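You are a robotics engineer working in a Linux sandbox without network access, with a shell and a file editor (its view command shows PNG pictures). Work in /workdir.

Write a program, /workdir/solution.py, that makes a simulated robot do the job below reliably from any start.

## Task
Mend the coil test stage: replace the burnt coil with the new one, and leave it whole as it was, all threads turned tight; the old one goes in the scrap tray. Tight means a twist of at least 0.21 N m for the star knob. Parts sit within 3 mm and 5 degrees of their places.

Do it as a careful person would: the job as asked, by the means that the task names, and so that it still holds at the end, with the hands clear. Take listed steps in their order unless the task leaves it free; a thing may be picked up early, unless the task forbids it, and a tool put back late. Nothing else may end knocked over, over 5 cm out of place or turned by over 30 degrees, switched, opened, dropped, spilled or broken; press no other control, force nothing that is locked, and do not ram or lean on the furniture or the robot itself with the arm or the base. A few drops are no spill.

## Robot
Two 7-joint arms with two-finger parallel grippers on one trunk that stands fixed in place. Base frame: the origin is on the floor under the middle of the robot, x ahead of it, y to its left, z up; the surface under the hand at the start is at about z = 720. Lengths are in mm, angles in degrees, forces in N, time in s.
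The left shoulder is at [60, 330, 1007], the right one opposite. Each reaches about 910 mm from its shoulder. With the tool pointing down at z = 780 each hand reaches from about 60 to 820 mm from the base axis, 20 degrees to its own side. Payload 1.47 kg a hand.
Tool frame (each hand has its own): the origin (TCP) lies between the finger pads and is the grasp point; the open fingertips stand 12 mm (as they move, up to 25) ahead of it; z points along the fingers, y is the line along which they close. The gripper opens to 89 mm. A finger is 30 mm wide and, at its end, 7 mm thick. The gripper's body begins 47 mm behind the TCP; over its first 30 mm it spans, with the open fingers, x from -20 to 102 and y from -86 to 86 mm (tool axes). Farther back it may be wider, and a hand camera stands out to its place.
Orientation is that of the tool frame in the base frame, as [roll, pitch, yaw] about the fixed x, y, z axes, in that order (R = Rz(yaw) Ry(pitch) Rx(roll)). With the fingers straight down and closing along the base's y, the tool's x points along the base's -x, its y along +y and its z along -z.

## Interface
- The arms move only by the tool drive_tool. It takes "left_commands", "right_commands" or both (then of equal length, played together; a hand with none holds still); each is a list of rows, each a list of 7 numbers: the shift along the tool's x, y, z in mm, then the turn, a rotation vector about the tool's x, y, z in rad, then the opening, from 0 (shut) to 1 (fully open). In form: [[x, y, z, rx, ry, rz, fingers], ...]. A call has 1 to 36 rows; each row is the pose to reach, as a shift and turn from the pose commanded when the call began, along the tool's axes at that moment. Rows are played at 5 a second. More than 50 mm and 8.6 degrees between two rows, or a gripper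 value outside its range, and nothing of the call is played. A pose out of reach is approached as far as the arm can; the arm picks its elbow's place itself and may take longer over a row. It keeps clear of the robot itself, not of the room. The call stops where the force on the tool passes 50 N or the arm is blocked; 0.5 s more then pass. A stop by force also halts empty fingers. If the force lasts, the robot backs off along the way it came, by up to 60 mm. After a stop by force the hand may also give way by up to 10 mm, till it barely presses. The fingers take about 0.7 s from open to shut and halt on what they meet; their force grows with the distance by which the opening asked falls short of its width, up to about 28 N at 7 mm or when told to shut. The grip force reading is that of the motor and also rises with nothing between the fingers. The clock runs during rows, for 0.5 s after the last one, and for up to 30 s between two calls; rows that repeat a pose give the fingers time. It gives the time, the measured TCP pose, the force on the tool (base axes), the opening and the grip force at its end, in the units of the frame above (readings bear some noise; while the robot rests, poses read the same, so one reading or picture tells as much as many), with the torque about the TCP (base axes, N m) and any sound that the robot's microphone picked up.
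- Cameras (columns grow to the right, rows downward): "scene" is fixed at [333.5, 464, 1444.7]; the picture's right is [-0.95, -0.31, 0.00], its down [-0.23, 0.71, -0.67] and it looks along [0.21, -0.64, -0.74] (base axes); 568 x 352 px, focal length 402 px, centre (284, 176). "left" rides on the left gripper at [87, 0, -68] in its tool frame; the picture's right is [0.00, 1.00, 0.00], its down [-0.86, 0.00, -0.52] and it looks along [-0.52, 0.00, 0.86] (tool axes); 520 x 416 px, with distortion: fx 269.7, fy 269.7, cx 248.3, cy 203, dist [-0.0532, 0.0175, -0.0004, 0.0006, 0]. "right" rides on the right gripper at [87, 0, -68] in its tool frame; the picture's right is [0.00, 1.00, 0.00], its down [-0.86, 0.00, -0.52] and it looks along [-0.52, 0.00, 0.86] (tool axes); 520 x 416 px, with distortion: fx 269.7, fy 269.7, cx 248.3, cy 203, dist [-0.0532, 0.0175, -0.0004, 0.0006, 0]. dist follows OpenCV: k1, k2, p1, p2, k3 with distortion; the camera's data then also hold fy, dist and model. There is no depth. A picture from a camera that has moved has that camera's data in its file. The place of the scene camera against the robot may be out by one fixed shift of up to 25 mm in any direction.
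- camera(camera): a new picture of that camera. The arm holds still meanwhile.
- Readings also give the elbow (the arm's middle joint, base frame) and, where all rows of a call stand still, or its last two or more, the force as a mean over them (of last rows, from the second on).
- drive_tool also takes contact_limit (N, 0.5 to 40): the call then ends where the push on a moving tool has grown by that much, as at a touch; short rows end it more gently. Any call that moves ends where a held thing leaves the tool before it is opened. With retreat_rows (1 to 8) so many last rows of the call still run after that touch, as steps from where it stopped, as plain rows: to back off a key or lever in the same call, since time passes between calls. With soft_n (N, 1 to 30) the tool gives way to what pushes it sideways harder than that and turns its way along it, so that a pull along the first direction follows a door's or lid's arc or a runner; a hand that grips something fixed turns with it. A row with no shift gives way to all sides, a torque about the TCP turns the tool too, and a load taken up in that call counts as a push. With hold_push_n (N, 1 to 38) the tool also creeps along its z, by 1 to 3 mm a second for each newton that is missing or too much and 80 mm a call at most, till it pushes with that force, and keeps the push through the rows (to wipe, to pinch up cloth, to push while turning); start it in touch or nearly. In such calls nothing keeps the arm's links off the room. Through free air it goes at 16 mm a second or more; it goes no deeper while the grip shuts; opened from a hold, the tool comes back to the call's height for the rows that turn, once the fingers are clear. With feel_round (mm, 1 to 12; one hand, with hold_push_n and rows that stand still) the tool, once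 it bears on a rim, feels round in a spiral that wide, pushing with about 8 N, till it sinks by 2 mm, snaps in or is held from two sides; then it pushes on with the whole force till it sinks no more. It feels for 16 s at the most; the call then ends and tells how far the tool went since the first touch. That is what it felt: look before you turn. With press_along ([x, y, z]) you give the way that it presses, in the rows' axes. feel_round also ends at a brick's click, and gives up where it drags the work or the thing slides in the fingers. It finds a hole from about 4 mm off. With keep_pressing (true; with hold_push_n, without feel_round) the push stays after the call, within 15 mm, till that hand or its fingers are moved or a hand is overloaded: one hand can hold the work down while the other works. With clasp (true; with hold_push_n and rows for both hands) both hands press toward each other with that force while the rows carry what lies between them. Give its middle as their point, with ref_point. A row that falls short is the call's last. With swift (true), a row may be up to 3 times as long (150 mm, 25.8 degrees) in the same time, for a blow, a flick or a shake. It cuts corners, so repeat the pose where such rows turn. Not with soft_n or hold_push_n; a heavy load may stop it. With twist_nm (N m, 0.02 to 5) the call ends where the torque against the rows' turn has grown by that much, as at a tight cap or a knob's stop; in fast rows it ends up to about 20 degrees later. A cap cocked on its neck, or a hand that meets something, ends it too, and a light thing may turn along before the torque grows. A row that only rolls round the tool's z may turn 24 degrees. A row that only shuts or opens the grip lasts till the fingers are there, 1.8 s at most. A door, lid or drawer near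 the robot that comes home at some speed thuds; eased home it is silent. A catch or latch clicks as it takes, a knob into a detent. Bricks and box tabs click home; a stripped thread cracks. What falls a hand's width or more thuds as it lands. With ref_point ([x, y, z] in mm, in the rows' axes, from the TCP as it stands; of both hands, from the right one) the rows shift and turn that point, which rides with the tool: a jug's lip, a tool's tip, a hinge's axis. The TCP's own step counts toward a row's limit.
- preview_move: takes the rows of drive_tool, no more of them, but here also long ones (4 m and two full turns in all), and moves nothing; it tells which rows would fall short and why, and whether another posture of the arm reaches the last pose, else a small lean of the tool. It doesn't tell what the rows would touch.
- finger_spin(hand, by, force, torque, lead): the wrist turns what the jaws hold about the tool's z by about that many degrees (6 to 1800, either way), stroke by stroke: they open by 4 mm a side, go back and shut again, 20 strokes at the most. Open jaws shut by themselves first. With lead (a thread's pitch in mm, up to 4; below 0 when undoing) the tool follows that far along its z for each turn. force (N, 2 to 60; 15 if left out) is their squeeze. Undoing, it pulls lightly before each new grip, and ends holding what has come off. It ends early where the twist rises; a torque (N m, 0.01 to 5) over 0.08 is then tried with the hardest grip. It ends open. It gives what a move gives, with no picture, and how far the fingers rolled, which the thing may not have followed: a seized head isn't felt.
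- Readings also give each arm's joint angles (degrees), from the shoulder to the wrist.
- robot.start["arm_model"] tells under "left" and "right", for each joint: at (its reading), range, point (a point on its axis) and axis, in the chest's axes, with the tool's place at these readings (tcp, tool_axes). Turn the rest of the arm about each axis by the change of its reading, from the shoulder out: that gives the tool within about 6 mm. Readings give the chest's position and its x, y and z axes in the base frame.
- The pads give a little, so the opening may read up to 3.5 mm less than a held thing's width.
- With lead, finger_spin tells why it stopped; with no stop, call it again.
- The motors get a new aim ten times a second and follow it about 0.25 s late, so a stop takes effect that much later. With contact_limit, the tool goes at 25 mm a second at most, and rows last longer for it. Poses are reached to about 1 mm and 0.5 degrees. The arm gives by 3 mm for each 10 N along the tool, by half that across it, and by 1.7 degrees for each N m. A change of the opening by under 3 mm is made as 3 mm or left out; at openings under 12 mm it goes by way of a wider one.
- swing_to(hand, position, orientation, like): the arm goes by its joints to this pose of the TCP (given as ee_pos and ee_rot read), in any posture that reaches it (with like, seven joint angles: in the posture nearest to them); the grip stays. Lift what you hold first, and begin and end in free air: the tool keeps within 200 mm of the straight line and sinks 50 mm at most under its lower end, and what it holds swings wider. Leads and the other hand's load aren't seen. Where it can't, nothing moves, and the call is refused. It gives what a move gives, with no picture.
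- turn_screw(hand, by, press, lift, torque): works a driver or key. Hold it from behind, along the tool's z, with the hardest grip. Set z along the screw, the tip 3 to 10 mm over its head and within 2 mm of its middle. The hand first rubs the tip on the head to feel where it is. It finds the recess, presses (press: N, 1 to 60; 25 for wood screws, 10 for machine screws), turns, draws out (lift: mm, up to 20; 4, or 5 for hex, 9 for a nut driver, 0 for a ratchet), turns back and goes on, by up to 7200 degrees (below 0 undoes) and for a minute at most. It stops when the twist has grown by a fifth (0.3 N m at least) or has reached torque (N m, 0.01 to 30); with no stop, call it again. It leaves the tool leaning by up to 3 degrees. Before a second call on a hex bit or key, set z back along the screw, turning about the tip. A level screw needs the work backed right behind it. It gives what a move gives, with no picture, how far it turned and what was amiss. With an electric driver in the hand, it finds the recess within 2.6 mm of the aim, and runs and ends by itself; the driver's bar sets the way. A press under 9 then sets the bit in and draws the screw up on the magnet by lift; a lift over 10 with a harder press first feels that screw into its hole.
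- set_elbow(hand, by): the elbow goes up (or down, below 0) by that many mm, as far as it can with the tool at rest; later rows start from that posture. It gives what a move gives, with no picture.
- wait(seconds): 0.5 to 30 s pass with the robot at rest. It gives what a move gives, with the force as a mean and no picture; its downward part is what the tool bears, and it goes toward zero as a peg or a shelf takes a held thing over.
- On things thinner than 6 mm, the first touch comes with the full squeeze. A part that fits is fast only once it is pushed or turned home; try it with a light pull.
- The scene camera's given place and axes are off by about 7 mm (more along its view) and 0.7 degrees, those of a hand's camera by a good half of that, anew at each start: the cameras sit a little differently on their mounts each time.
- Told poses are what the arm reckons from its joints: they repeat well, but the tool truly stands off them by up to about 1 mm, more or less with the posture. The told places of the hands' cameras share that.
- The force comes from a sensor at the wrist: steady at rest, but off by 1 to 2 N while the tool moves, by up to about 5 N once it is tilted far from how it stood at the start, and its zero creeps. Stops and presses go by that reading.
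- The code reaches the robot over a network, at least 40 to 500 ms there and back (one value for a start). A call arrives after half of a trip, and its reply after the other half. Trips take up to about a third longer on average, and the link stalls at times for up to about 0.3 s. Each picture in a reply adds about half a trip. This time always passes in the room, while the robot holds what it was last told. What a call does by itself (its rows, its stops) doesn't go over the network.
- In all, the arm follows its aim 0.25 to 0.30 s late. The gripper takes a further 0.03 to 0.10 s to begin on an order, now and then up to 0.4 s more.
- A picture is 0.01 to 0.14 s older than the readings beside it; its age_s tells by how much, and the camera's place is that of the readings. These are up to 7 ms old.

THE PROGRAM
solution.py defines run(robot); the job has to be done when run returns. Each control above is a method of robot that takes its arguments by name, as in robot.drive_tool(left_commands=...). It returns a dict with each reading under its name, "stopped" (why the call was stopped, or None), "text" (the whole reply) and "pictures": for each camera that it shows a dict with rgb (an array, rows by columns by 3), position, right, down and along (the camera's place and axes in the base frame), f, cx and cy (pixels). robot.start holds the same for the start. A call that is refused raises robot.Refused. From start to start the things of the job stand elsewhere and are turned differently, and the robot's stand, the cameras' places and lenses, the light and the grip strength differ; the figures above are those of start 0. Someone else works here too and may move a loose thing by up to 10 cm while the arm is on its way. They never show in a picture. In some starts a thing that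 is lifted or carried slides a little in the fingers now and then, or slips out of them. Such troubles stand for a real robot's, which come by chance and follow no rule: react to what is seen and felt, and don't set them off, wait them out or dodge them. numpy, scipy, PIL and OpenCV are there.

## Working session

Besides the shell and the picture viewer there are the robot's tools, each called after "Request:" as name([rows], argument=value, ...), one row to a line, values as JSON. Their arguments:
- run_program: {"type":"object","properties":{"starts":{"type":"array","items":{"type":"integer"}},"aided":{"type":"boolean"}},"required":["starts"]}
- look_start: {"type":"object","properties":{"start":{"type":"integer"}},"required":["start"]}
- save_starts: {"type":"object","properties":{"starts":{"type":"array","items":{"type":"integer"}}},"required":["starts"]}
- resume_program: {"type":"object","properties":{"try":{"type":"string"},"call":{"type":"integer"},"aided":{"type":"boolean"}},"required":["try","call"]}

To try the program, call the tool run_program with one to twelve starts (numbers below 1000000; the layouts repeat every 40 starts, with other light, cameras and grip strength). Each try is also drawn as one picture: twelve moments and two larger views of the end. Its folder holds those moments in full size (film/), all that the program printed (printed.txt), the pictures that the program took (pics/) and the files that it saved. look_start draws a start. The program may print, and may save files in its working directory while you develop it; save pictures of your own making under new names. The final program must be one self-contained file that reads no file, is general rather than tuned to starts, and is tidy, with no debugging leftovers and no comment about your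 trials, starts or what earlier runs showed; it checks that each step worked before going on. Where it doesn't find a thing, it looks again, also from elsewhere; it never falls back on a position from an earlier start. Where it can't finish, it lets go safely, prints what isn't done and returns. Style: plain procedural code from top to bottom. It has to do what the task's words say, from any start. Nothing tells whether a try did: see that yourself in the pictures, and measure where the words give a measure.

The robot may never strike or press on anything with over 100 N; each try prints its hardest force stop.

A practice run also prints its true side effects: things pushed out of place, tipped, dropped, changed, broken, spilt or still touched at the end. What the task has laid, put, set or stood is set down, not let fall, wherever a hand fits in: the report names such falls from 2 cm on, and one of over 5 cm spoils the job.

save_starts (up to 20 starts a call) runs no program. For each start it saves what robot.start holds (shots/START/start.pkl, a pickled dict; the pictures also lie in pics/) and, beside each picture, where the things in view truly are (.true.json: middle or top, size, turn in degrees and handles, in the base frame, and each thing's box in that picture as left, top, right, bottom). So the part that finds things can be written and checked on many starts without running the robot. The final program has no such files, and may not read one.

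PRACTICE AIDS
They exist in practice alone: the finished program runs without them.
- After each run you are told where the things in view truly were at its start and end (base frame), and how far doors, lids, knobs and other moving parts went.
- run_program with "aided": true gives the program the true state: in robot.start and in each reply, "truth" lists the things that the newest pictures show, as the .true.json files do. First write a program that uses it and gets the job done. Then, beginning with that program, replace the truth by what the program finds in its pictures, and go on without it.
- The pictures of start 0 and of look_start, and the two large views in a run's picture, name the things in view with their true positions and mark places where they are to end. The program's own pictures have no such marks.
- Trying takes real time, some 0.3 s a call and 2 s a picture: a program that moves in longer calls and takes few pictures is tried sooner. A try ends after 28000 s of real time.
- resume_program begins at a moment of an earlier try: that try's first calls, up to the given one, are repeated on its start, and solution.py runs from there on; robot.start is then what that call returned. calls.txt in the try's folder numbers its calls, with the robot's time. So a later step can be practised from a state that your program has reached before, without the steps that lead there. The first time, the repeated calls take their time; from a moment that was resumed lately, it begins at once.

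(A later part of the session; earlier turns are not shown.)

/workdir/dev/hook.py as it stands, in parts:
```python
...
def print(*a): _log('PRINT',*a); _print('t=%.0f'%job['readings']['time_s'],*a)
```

Request:
run_program(starts=[544,545,546,547,548,549,550,551,552,553], aided=false)

```text
start 544: the program ran to its end; ended at 855 s after 478 calls; force stops 0; side effects: none; picture: runs/039_start544/film.png
truly, at the start (base frame, mm): new coil middle [655.0, -216.0, 745.0], turned 179.0 degrees; coil clamp middle [615.0, 0.0, 799.0], turned -90.0 degrees; star knob middle [562.0, 0.0, 803.0], turned -90.0 degrees; star knob middle [668.0, 0.0, 803.0], turned -90.0 degrees; burnt coil middle [615.0, 0.0, 761.0], turned -90.0 degrees; scrap top [604.0, 225.0, 724.0], turned -97.0 degrees; terminal block middle [545.0, -415.0, 741.0], turned -90.0 degrees; scrap tray middle [604.0, 225.0, 735.0], turned -97.0 degrees; blue relay middle [615.0, -415.0, 744.0], turned -90.0 degrees; blue relay middle [545.0, -475.0, 744.0], turned 0.0 degrees
truly, at the end (base frame, mm): new coil middle [615.0, 0.0, 761.0], turned 90.0 degrees; coil clamp middle [615.0, 1.0, 799.0], turned -90.0 degrees; star knob middle [562.0, 0.0, 803.0], turned -10.0 degrees; star knob middle [668.0, 0.0, 803.0], turned -13.0 degrees; burnt coil middle [601.0, 227.0, 749.0], turned -90.0 degrees; scrap top [604.0, 225.0, 724.0], turned -97.0 degrees; scrap tray middle [604.0, 225.0, 735.0], turned -97.0 degrees; terminal block middle [545.0, -415.0, 741.0], turned -90.0 degrees; blue relay middle [615.0, -415.0, 744.0], turned -90.0 degrees; blue relay middle [545.0, -475.0, 744.0], turned 0.0 degrees; left parts holder middle [580.0, -445.0, 728.0], turned -90.0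 degrees; yellow fuse middle [615.0, -475.0, 741.0], turned 0.0 degrees; leaflet middle [825.0, 57.0, 853.0], turned -91.0 degrees
The far knob is tight at 0.39 N m.
The near knob is tight at 0.41 N m.
The stage is mended.

start 545: the program ran to its end; ended at 1052 s after 577 calls; force stops 0; side effects: none; picture: runs/039_start545/film.png
truly, at the start (base frame, mm): new coil middle [454.0, -100.0, 745.0], turned 60.0 degrees; coil clamp middle [665.0, -50.0, 799.0], turned -90.0 degrees; star knob middle [612.0, -50.0, 803.0], turned -90.0 degrees; star knob middle [718.0, -50.0, 803.0], turned -90.0 degrees; burnt coil middle [665.0, -50.0, 761.0], turned -90.0 degrees; scrap top [594.0, 170.0, 724.0], turned -68.0 degrees; scrap tray middle [594.0, 170.0, 735.0], turned -68.0 degrees; terminal block middle [595.0, -465.0, 741.0], turned -90.0 degrees
truly, at the end (base frame, mm): new coil middle [666.0, -50.0, 761.0], turned 90.0 degrees; coil clamp middle [665.0, -49.0, 799.0], turned -90.0 degrees; star knob middle [612.0, -50.0, 803.0], turned -5.0 degrees; star knob middle [718.0, -50.0, 803.0], turned -106.0 degrees; burnt coil middle [592.0, 171.0, 749.0], turned -90.0 degrees; scrap top [594.0, 170.0, 724.0], turned -68.0 degrees; scrap tray middle [594.0, 170.0, 735.0], turned -68.0 degrees; terminal block middle [595.0, -465.0, 741.0], turned -90.0 degrees; blue relay middle [665.0, -465.0, 744.0], turned -90.0 degrees; blue relay middle [595.0, -525.0, 744.0], turned 0.0 degrees; left parts holder middle [630.0, -495.0, 728.0], turned -90.0 degrees; thumb nut middle [645.0, 505.0, 727.0], turned -90.0 degrees; yellow fuse middle [665.0, -525.0, 741.0], turned 0.0 degrees
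The far knob is tight at 0.36 N m.
The near knob is tight at 0.41 N m.
The stage is mended.

start 546: the program ran to its end; ended at 770 s after 466 calls; force stops 0; side effects: none; picture: runs/039_start546/film.png
truly, at the start (base frame, mm): new coil middle [510.0, -261.0, 745.0], turned 101.0 degrees; coil clamp middle [615.0, 0.0, 799.0], turned -90.0 degrees; star knob middle [562.0, 0.0, 803.0], turned -90.0 degrees; star knob middle [668.0, 0.0, 803.0], turned -90.0 degrees; burnt coil middle [615.0, 0.0, 761.0], turned -90.0 degrees; scrap top [486.0, 226.0, 724.0], turned -64.0 degrees; scrap tray middle [486.0, 226.0, 735.0], turned -64.0 degrees; terminal block middle [545.0, -415.0, 741.0], turned -90.0 degrees; blue relay middle [615.0, -415.0, 744.0], turned -90.0 degrees; blue relay middle [545.0, -475.0, 744.0], turned 0.0 degrees; left parts holder middle [580.0, -445.0, 728.0], turned -90.0 degrees; yellow fuse middle [615.0, -475.0, 741.0], turned 0.0 degrees
truly, at the end (base frame, mm): new coil middle [615.0, 1.0, 761.0], turned 90.0 degrees; coil clamp middle [615.0, 0.0, 799.0], turned -90.0 degrees; star knob middle [562.0, 0.0, 803.0], turned -4.0 degrees; star knob middle [668.0, 0.0, 803.0], turned -10.0 degrees; scrap top [487.0, 226.0, 724.0], turned -64.0 degrees; scrap tray middle [487.0, 226.0, 735.0], turned -64.0 degrees; terminal block middle [545.0, -415.0, 741.0], turned -90.0 degrees; blue relay middle [615.0, -415.0, 744.0], turned -90.0 degrees; blue relay middle [545.0, -475.0, 744.0], turned 0.0 degrees; left parts holder middle [580.0, -445.0, 728.0], turned -90.0 degrees; yellow fuse middle [615.0, -475.0, 741.0], turned 0.0 degrees; red magnet middle [465.0, 550.0, 730.0], turned -90.0 degrees
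The far knob is tight at 0.36 N m.
The near knob is tight at 0.33 N m.
The stage is mended.

start 547: the program ran to its end; ended at 756 s after 472 calls; force stops 0; side effects: none; picture: runs/039_start547/film.png
truly, at the start (base frame, mm): new coil middle [462.0, -299.0, 745.0], turned -156.0 degrees; coil clamp middle [665.0, -100.0, 799.0], turned -90.0 degrees; star knob middle [612.0, -100.0, 803.0], turned -90.0 degrees; star knob middle [718.0, -100.0, 803.0], turned -90.0 degrees; burnt coil middle [665.0, -100.0, 761.0], turned -90.0 degrees; scrap top [511.0, 75.0, 724.0], turned -56.0 degrees; scrap tray middle [511.0, 75.0, 735.0], turned -56.0 degrees; terminal block middle [595.0, -515.0, 741.0], turned -90.0 degrees; blue relay middle [665.0, -515.0, 744.0], turned -90.0 degrees; blue relay middle [595.0, -575.0, 744.0], turned 0.0 degrees; left parts holder middle [630.0, -545.0, 728.0], turned -90.0 degrees; yellow fuse middle [665.0, -575.0, 741.0], turned 0.0 degrees; red magnet middle [515.0, 450.0, 730.0], turned -90.0 degrees; leaflet middle [874.0, -140.0, 853.0], turned -86.0 degrees
truly, at the end (base frame, mm): new coil middle [666.0, -100.0, 761.0], turned -90.0 degrees; coil clamp middle [665.0, -99.0, 799.0], turned -90.0 degrees; star knob middle [612.0, -100.0, 803.0], turned 17.0 degrees; star knob middle [718.0, -100.0, 803.0], turned -22.0 degrees; burnt coil middle [510.0, 74.0, 749.0], turned -90.0 degrees; scrap top [511.0, 75.0, 724.0], turned -56.0 degrees; scrap tray middle [511.0, 75.0, 735.0], turned -56.0 degrees; thumb nut middle [645.0, 455.0, 727.0], turned -90.0 degrees; terminal block middle [595.0, -515.0, 741.0], turned -90.0 degrees; blue relay middle [665.0, -515.0, 744.0], turned -90.0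 degrees
The far knob is tight at 0.39 N m.
The near knob is tight at 0.34 N m.
The stage is mended.

start 548: the program ran to its end; ended at 902 s after 478 calls; force stops 0; side effects: none; picture: runs/039_start548/film.png
truly, at the start (base frame, mm): new coil middle [455.0, 7.0, 745.0], turned 32.0 degrees; coil clamp middle [615.0, 50.0, 799.0], turned -90.0 degrees; star knob middle [562.0, 50.0, 803.0], turned -90.0 degrees; star knob middle [668.0, 50.0, 803.0], turned -90.0 degrees; burnt coil middle [615.0, 50.0, 761.0], turned -90.0 degrees; scrap top [489.0, 274.0, 724.0], turned -125.0 degrees; scrap tray middle [489.0, 274.0, 735.0], turned -125.0 degrees; terminal block middle [545.0, -365.0, 741.0], turned -90.0 degrees; blue relay middle [615.0, -365.0, 744.0], turned -90.0 degrees; blue relay middle [545.0, -425.0, 744.0], turned 0.0 degrees; left parts holder middle [580.0, -395.0, 728.0], turned -90.0 degrees; yellow fuse middle [615.0, -425.0, 741.0], turned 0.0 degrees
truly, at the end (base frame, mm): new coil middle [616.0, 50.0, 761.0], turned 90.0 degrees; coil clamp middle [616.0, 50.0, 799.0], turned -90.0 degrees; star knob middle [562.0, 50.0, 803.0], turned 75.0 degrees; star knob middle [668.0, 50.0, 803.0], turned 77.0 degrees; burnt coil middle [489.0, 272.0, 749.0], turned -90.0 degrees; scrap top [489.0, 274.0, 724.0], turned -125.0 degrees; scrap tray middle [489.0, 274.0, 735.0], turned -125.0 degrees; terminal block middle [545.0, -365.0, 741.0], turned -90.0 degrees; blue relay middle [615.0, -365.0, 744.0], turned -90.0 degrees; blue relay middle [545.0, -425.0, 744.0], turned 0.0 degrees; left parts holder middle [580.0, -395.0, 728.0], turned -90.0 degrees; yellow fuse middle [615.0, -425.0, 741.0],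 turned 0.0 degrees; leaflet middle [824.0, 64.0, 853.0], turned -84.0 degrees
Trouble: the fingers missed the far knob.
The far knob is tight at 0.37 N m.
The near knob is tight at 0.33 N m.
The stage is mended.

start 549: the program ran to its end; ended at 1016 s after 554 calls; force stops 0; side effects: none; picture: runs/039_start549/film.png
truly, at the start (base frame, mm): new coil middle [436.0, -185.0, 745.0], turned -74.0 degrees; coil clamp middle [665.0, -50.0, 799.0], turned -90.0 degrees; star knob middle [612.0, -50.0, 803.0], turned -90.0 degrees; star knob middle [718.0, -50.0, 803.0], turned -90.0 degrees; burnt coil middle [665.0, -50.0, 761.0], turned -90.0 degrees; scrap top [586.0, 191.0, 724.0], turned -90.0 degrees; scrap tray middle [586.0, 191.0, 735.0], turned -90.0 degrees; terminal block middle [595.0, -465.0, 741.0], turned -90.0 degrees; blue relay middle [665.0, -465.0, 744.0], turned -90.0 degrees; blue relay middle [595.0, -525.0, 744.0], turned 0.0 degrees; left parts holder middle [630.0, -495.0, 728.0], turned -90.0 degrees; yellow fuse middle [665.0, -525.0, 741.0], turned 0.0 degrees; red magnet middle [515.0, 500.0, 730.0], turned -90.0 degrees; thumb nut middle [645.0, 505.0, 727.0], turned -90.0 degrees; blue magnet middle [530.0, 555.0, 730.0], turned -90.0 degrees
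truly, at the end (base frame, mm): new coil middle [666.0, -50.0, 761.0], turned -90.0 degrees; coil clamp middle [665.0, -50.0, 799.0], turned -90.0 degrees; star knob middle [612.0, -50.0, 803.0], turned -53.0 degrees; star knob middle [718.0, -50.0, 803.0], turned -108.0 degrees; burnt coil middle [586.0, 192.0, 749.0], turned -90.0 degrees; scrap top [586.0, 191.0, 724.0], turned -90.0 degrees; scrap tray middle [586.0, 191.0, 735.0], turned -90.0 degrees; terminal block middle [595.0, -465.0, 741.0], turned -90.0 degrees; red magnet middle [515.0, 500.0, 730.0], turned -90.0 degrees; blue relay middle [665.0, -465.0, 744.0], turned -90.0 degrees; blue relay middle [595.0, -525.0, 744.0], turned 0.0 degrees; left parts holder middle [630.0, -495.0, 728.0], turned -90.0 degrees; thumb nut middle [645.0, 505.0, 727.0], turned -90.0 degrees; blue magnet middle [530.0, 555.0, 730.0], turned -90.0 degrees; yellow fuse middle [665.0, -525.0, 741.0], turned 0.0 degrees
The far knob is tight at 0.43 N m.
The near knob is tight at 0.36 N m.
The stage is mended.

start 550: the program ran to its end; ended at 778 s after 477 calls; force stops 0; side effects: none; picture: runs/039_start550/film.png
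truly, at the start (base frame, mm): new coil middle [658.0, -224.0, 745.0], turned 135.0 degrees; coil clamp middle [615.0, -50.0, 799.0], turned -90.0 degrees; star knob middle [562.0, -50.0, 803.0], turned -90.0 degrees; star knob middle [668.0, -50.0, 803.0], turned -90.0 degrees; burnt coil middle [615.0, -50.0, 761.0], turned -90.0 degrees; scrap top [632.0, 212.0, 724.0], turned -91.0 degrees; scrap tray middle [632.0, 212.0, 735.0], turned -91.0 degrees; terminal block middle [545.0, -465.0, 741.0], turned -90.0 degrees
truly, at the end (base frame, mm): new coil middle [615.0, -50.0, 761.0], turned 90.0 degrees; coil clamp middle [615.0, -49.0, 799.0], turned -90.0 degrees; star knob middle [562.0, -50.0, 803.0], turned 26.0 degrees; star knob middle [668.0, -50.0, 803.0], turned -17.0 degrees; burnt coil middle [633.0, 211.0, 749.0], turned -90.0 degrees; scrap top [632.0, 212.0, 724.0], turned -91.0 degrees; scrap tray middle [632.0, 212.0, 735.0], turned -91.0 degrees; terminal block middle [545.0, -465.0, 741.0], turned -90.0 degrees; blue relay middle [615.0, -465.0, 744.0], turned -90.0 degrees; red magnet middle [465.0, 500.0, 730.0], turned -90.0 degrees; blue relay middle [545.0, -525.0, 744.0], turned 0.0 degrees; left parts holder middle [580.0, -495.0, 728.0], turned -90.0 degrees; yellow fuse middle [615.0, -525.0, 741.0], turned 0.0 degrees; leaflet middle [838.0, -113.0, 853.0], turned -92.0 degrees
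The far knob is tight at 0.40 N m.
The near knob is tight at 0.34 N m.
The stage is mended.

start 551: the program ran to its end; ended at 837 s after 478 calls; force stops 0; side effects: none; picture: runs/039_start551/film.png
truly, at the start (base frame, mm): new coil middle [795.0, -237.0, 745.0], turned -60.0 degrees; coil clamp middle [665.0, 100.0, 799.0], turned -90.0 degrees; star knob middle [612.0, 100.0, 803.0], turned -90.0 degrees; star knob middle [718.0, 100.0, 803.0], turned -90.0 degrees; burnt coil middle [665.0, 100.0, 761.0], turned -90.0 degrees; scrap top [661.0, 341.0, 724.0], turned -106.0 degrees; terminal block middle [595.0, -315.0, 741.0], turned -90.0 degrees; blue relay middle [595.0, -375.0, 744.0], turned 0.0 degrees; blue relay middle [665.0, -315.0, 744.0], turned -90.0 degrees; left parts holder middle [630.0, -345.0, 728.0], turned -90.0 degrees; yellow fuse middle [665.0, -375.0, 741.0], turned 0.0 degrees
truly, at the end (base frame, mm): new coil middle [666.0, 100.0, 761.0], turned -90.0 degrees; coil clamp middle [665.0, 100.0, 799.0], turned -90.0 degrees; star knob middle [612.0, 100.0, 803.0], turned 94.0 degrees; star knob middle [718.0, 100.0, 803.0], turned 101.0 degrees; burnt coil middle [660.0, 342.0, 749.0], turned -90.0 degrees; scrap top [661.0, 341.0, 724.0], turned -106.0 degrees; terminal block middle [595.0, -315.0, 741.0], turned -90.0 degrees; blue relay middle [595.0, -375.0, 744.0], turned 0.0 degrees; blue relay middle [665.0, -315.0, 744.0], turned -90.0 degrees; left parts holder middle [630.0, -345.0, 728.0], turned -90.0 degrees; yellow fuse middle [665.0, -375.0, 741.0], turned 0.0 degrees; scrap tray middle [661.0, 341.0, 735.0], turned -106.0 degrees
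The far knob is tight at 0.36 N m.
The near knob is tight at 0.35 N m.
The stage is mended.

start 552: the program ran to its end; ended at 780 s after 457 calls; force stops 0; side effects: none; picture: runs/039_start552/film.png
truly, at the start (base frame, mm): new coil middle [484.0, -83.0, 745.0], turned 151.0 degrees; coil clamp middle [615.0, 50.0, 799.0], turned -90.0 degrees; star knob middle [562.0, 50.0, 803.0], turned -90.0 degrees; star knob middle [668.0, 50.0, 803.0], turned -90.0 degrees; burnt coil middle [615.0, 50.0, 761.0], turned -90.0 degrees; scrap top [505.0, 293.0, 724.0], turned -72.0 degrees; scrap tray middle [505.0, 293.0, 735.0], turned -72.0 degrees
truly, at the end (base frame, mm): new coil middle [616.0, 50.0, 761.0], turned -90.0 degrees; coil clamp middle [615.0, 50.0, 799.0], turned -89.0 degrees; star knob middle [562.0, 50.0, 803.0], turned 61.0 degrees; star knob middle [668.0, 50.0, 803.0], turned 78.0 degrees; burnt coil middle [504.0, 295.0, 749.0], turned -90.0 degrees; scrap tray middle [505.0, 293.0, 735.0], turned -72.0 degrees; terminal block middle [545.0, -365.0, 741.0], turned -90.0 degrees; blue relay middle [615.0, -365.0, 744.0], turned -90.0 degrees; blue relay middle [545.0, -425.0, 744.0], turned 0.0 degrees; left parts holder middle [580.0, -395.0, 728.0], turned -90.0 degrees; yellow fuse middle [615.0, -425.0, 741.0], turned 0.0 degrees; leaflet middle [817.0, 111.0, 853.0], turned -90.0 degrees
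The far knob is tight at 0.36 N m.
The near knob is tight at 0.42 N m.
The stage is mended.

start 553: the program ran to its end; ended at 1164 s after 703 calls; force stops 0; side effects: none; picture: runs/039_start553/film.png
truly, at the start (base frame, mm): new coil middle [678.0, -228.0, 745.0], turned 14.0 degrees; coil clamp middle [665.0, 0.0, 799.0], turned -90.0 degrees; star knob middle [612.0, 0.0, 803.0], turned -90.0 degrees; star knob middle [718.0, 0.0, 803.0], turned -90.0 degrees; burnt coil middle [665.0, 0.0, 761.0], turned -90.0 degrees; scrap top [583.0, 268.0, 724.0], turned -85.0 degrees; scrap tray middle [583.0, 268.0, 735.0], turned -85.0 degrees; terminal block middle [595.0, -415.0, 741.0], turned -90.0 degrees
truly, at the end (base frame, mm): new coil middle [664.0, 0.0, 761.0], turned 90.0 degrees; coil clamp middle [665.0, 0.0, 799.0], turned -90.0 degrees; star knob middle [612.0, 0.0, 803.0], turned -8.0 degrees; star knob middle [718.0, 0.0, 803.0], turned -156.0 degrees; burnt coil middle [584.0, 270.0, 749.0], turned -91.0 degrees; scrap top [583.0, 268.0, 724.0], turned -85.0 degrees; scrap tray middle [583.0, 268.0, 735.0], turned -85.0 degrees; terminal block middle [595.0, -415.0, 741.0], turned -90.0 degrees; blue relay middle [665.0, -415.0, 744.0], turned -90.0 degrees; blue relay middle [595.0, -475.0, 744.0], turned 0.0 degrees; left parts holder middle [630.0, -445.0, 728.0], turned -90.0 degrees; yellow fuse middle [665.0, -475.0, 741.0], turned 0.0 degrees
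Trouble: the fingers missed the far knob.
The far knob is tight at 0.39 N m.
The near knob is tight at 0.38 N m.
The stage is mended.
```

View /workdir/runs/039_start546/film.png

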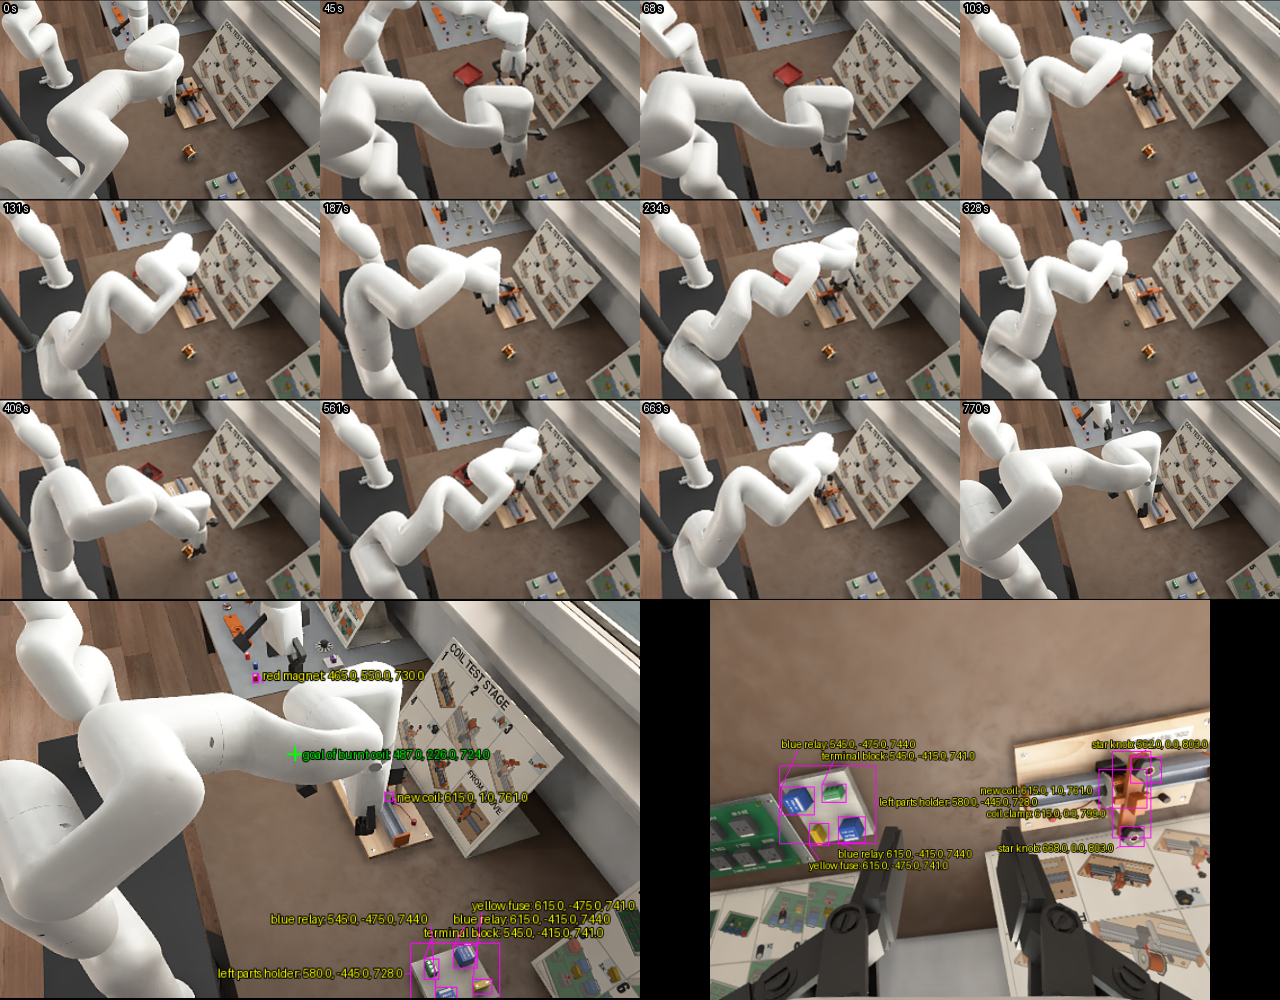

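View /workdir/runs/039_start553/film.png

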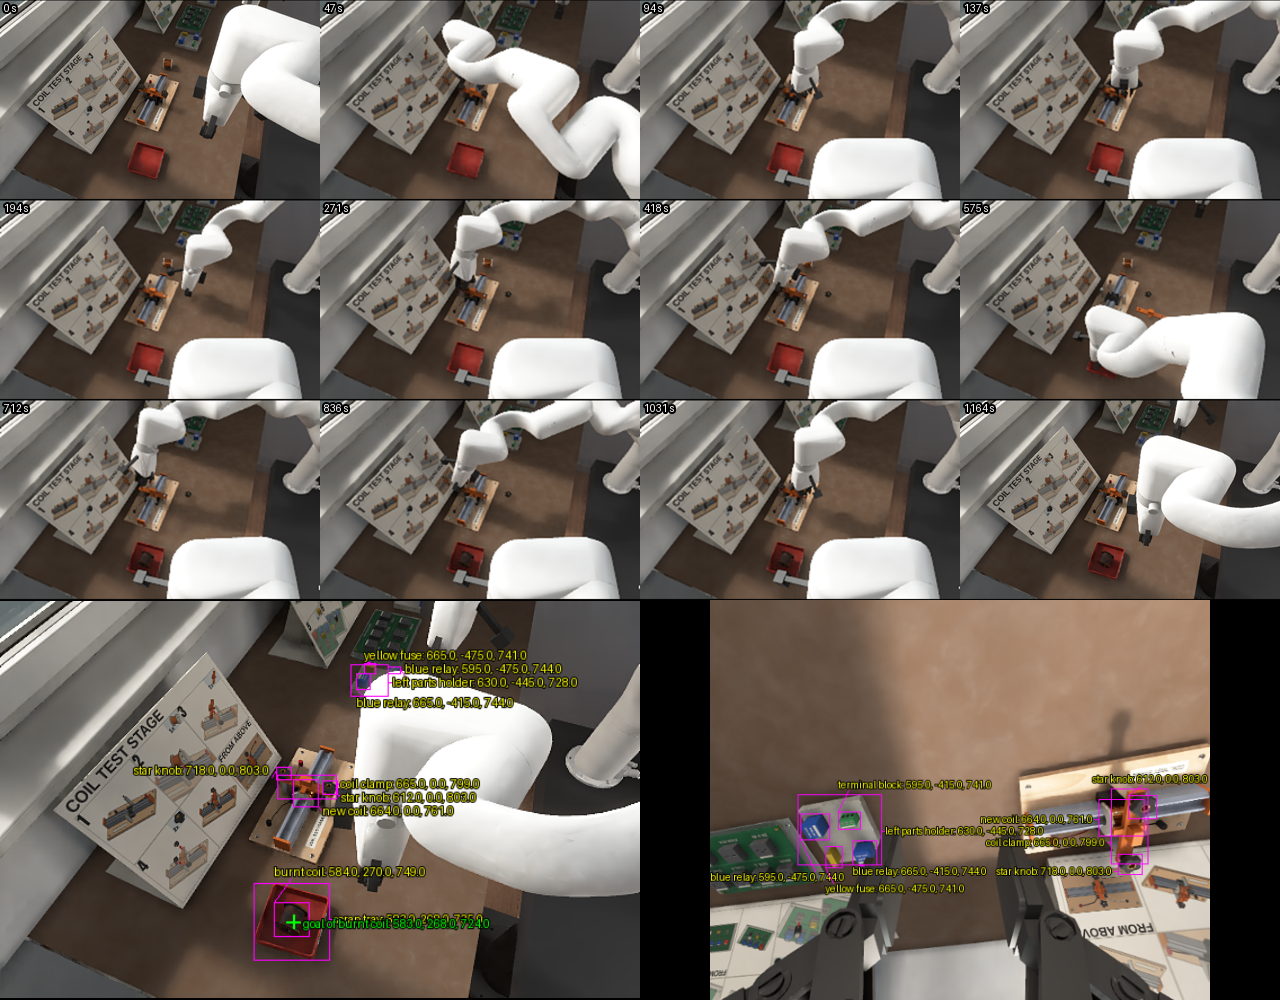

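```bash
cd /workdir && cmp solution.py dev/final_v2.py && echo same; for d in runs/03[45679]_start*; do cmp -s $d/solution.py solution.py || echo "other version: $d"; done; ls -d runs/03[45679]_start* | wc -l; for d in runs/03[45679]_start*; do a=$(grep -c "slipped" $d/printed.txt); b=$(grep -c "missed" $d/printed.txt); c=$(grep -c "Not done" $d/printed.txt); o=$(grep Trouble $d/printed.txt | grep -v -c -E "slipped|missed"); [ "$a$b$c$o" != 0000 ] && echo "$d slips=$a missed=$b notdone=$c other=$o"; done; cat runs/03[45679]_start*/printed.txt | grep -o "tight at [0-9.]*" | sort | sed -n '1p;$p'
```

```text
same
50
runs/034_start505 slips=0 missed=1 notdone=0 other=0
runs/034_start511 slips=1 missed=0 notdone=1 other=7
runs/034_start513 slips=2 missed=0 notdone=0 other=0
runs/035_start517 slips=3 missed=0 notdone=0 other=0
runs/035_start518 slips=1 missed=0 notdone=0 other=0
runs/036_start530 slips=1 missed=0 notdone=0 other=0
runs/036_start531 slips=1 missed=0 notdone=0 other=0
runs/036_start532 slips=0 missed=1 notdone=0 other=0
runs/036_start533 slips=2 missed=0 notdone=0 other=0
runs/037_start538 slips=1 missed=0 notdone=0 other=0
runs/037_start539 slips=0 missed=1 notdone=0 other=0
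runs/037_start541 slips=1 missed=0 notdone=1 other=7
runs/039_start548 slips=0 missed=1 notdone=0 other=0
runs/039_start553 slips=0 missed=1 notdone=0 other=0
tight at 0.33
tight at 0.47
```

```bash
cd /workdir && python3 - <<'E'
import cv2,numpy as np,glob
d='runs/039_start546/'
L=sorted(glob.glob(d+'pics/*_left.png')); F=sorted(glob.glob(d+'film/*.png')); print(L[-2:],F)
a=cv2.imread(L[-1]); b=cv2.imread(F[8]); b=cv2.resize(b,(int(b.shape[1]*416/b.shape[0]),416))
cv2.imwrite('dev/a.png',np.hstack([a,b]))
E
```

```text
['runs/039_start546/pics/041_left.png', 'runs/039_start546/pics/045_left.png'] ['runs/039_start546/film/00_0s.png', 'runs/039_start546/film/01_45s.png', 'runs/039_start546/film/02_68s.png', 'runs/039_start546/film/03_103s.png', 'runs/039_start546/film/04_131s.png', 'runs/039_start546/film/05_187s.png', 'runs/039_start546/film/06_234s.png', 'runs/039_start546/film/07_328s.png', 'runs/039_start546/film/08_406s.png', 'runs/039_start546/film/09_561s.png', 'runs/039_start546/film/10_663s.png', 'runs/039_start546/film/11_770s.png']
```

View /workdir/dev/a.png

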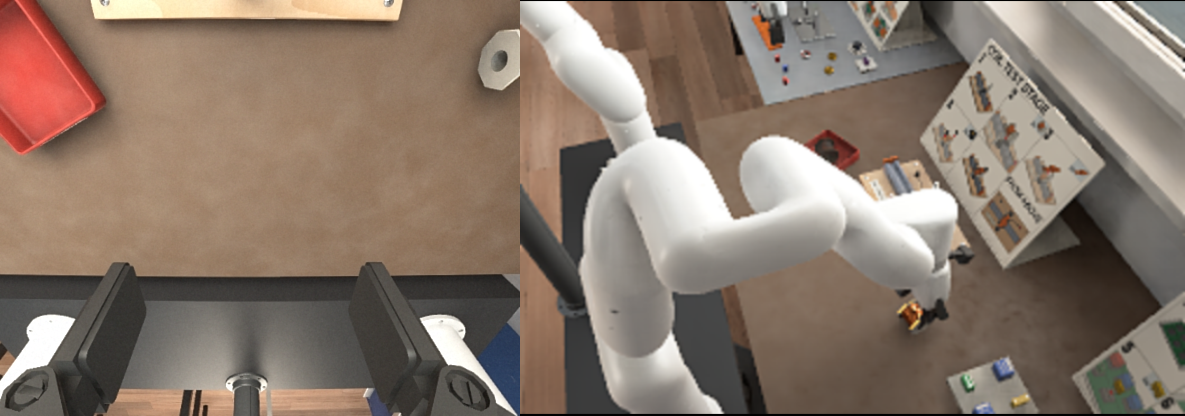

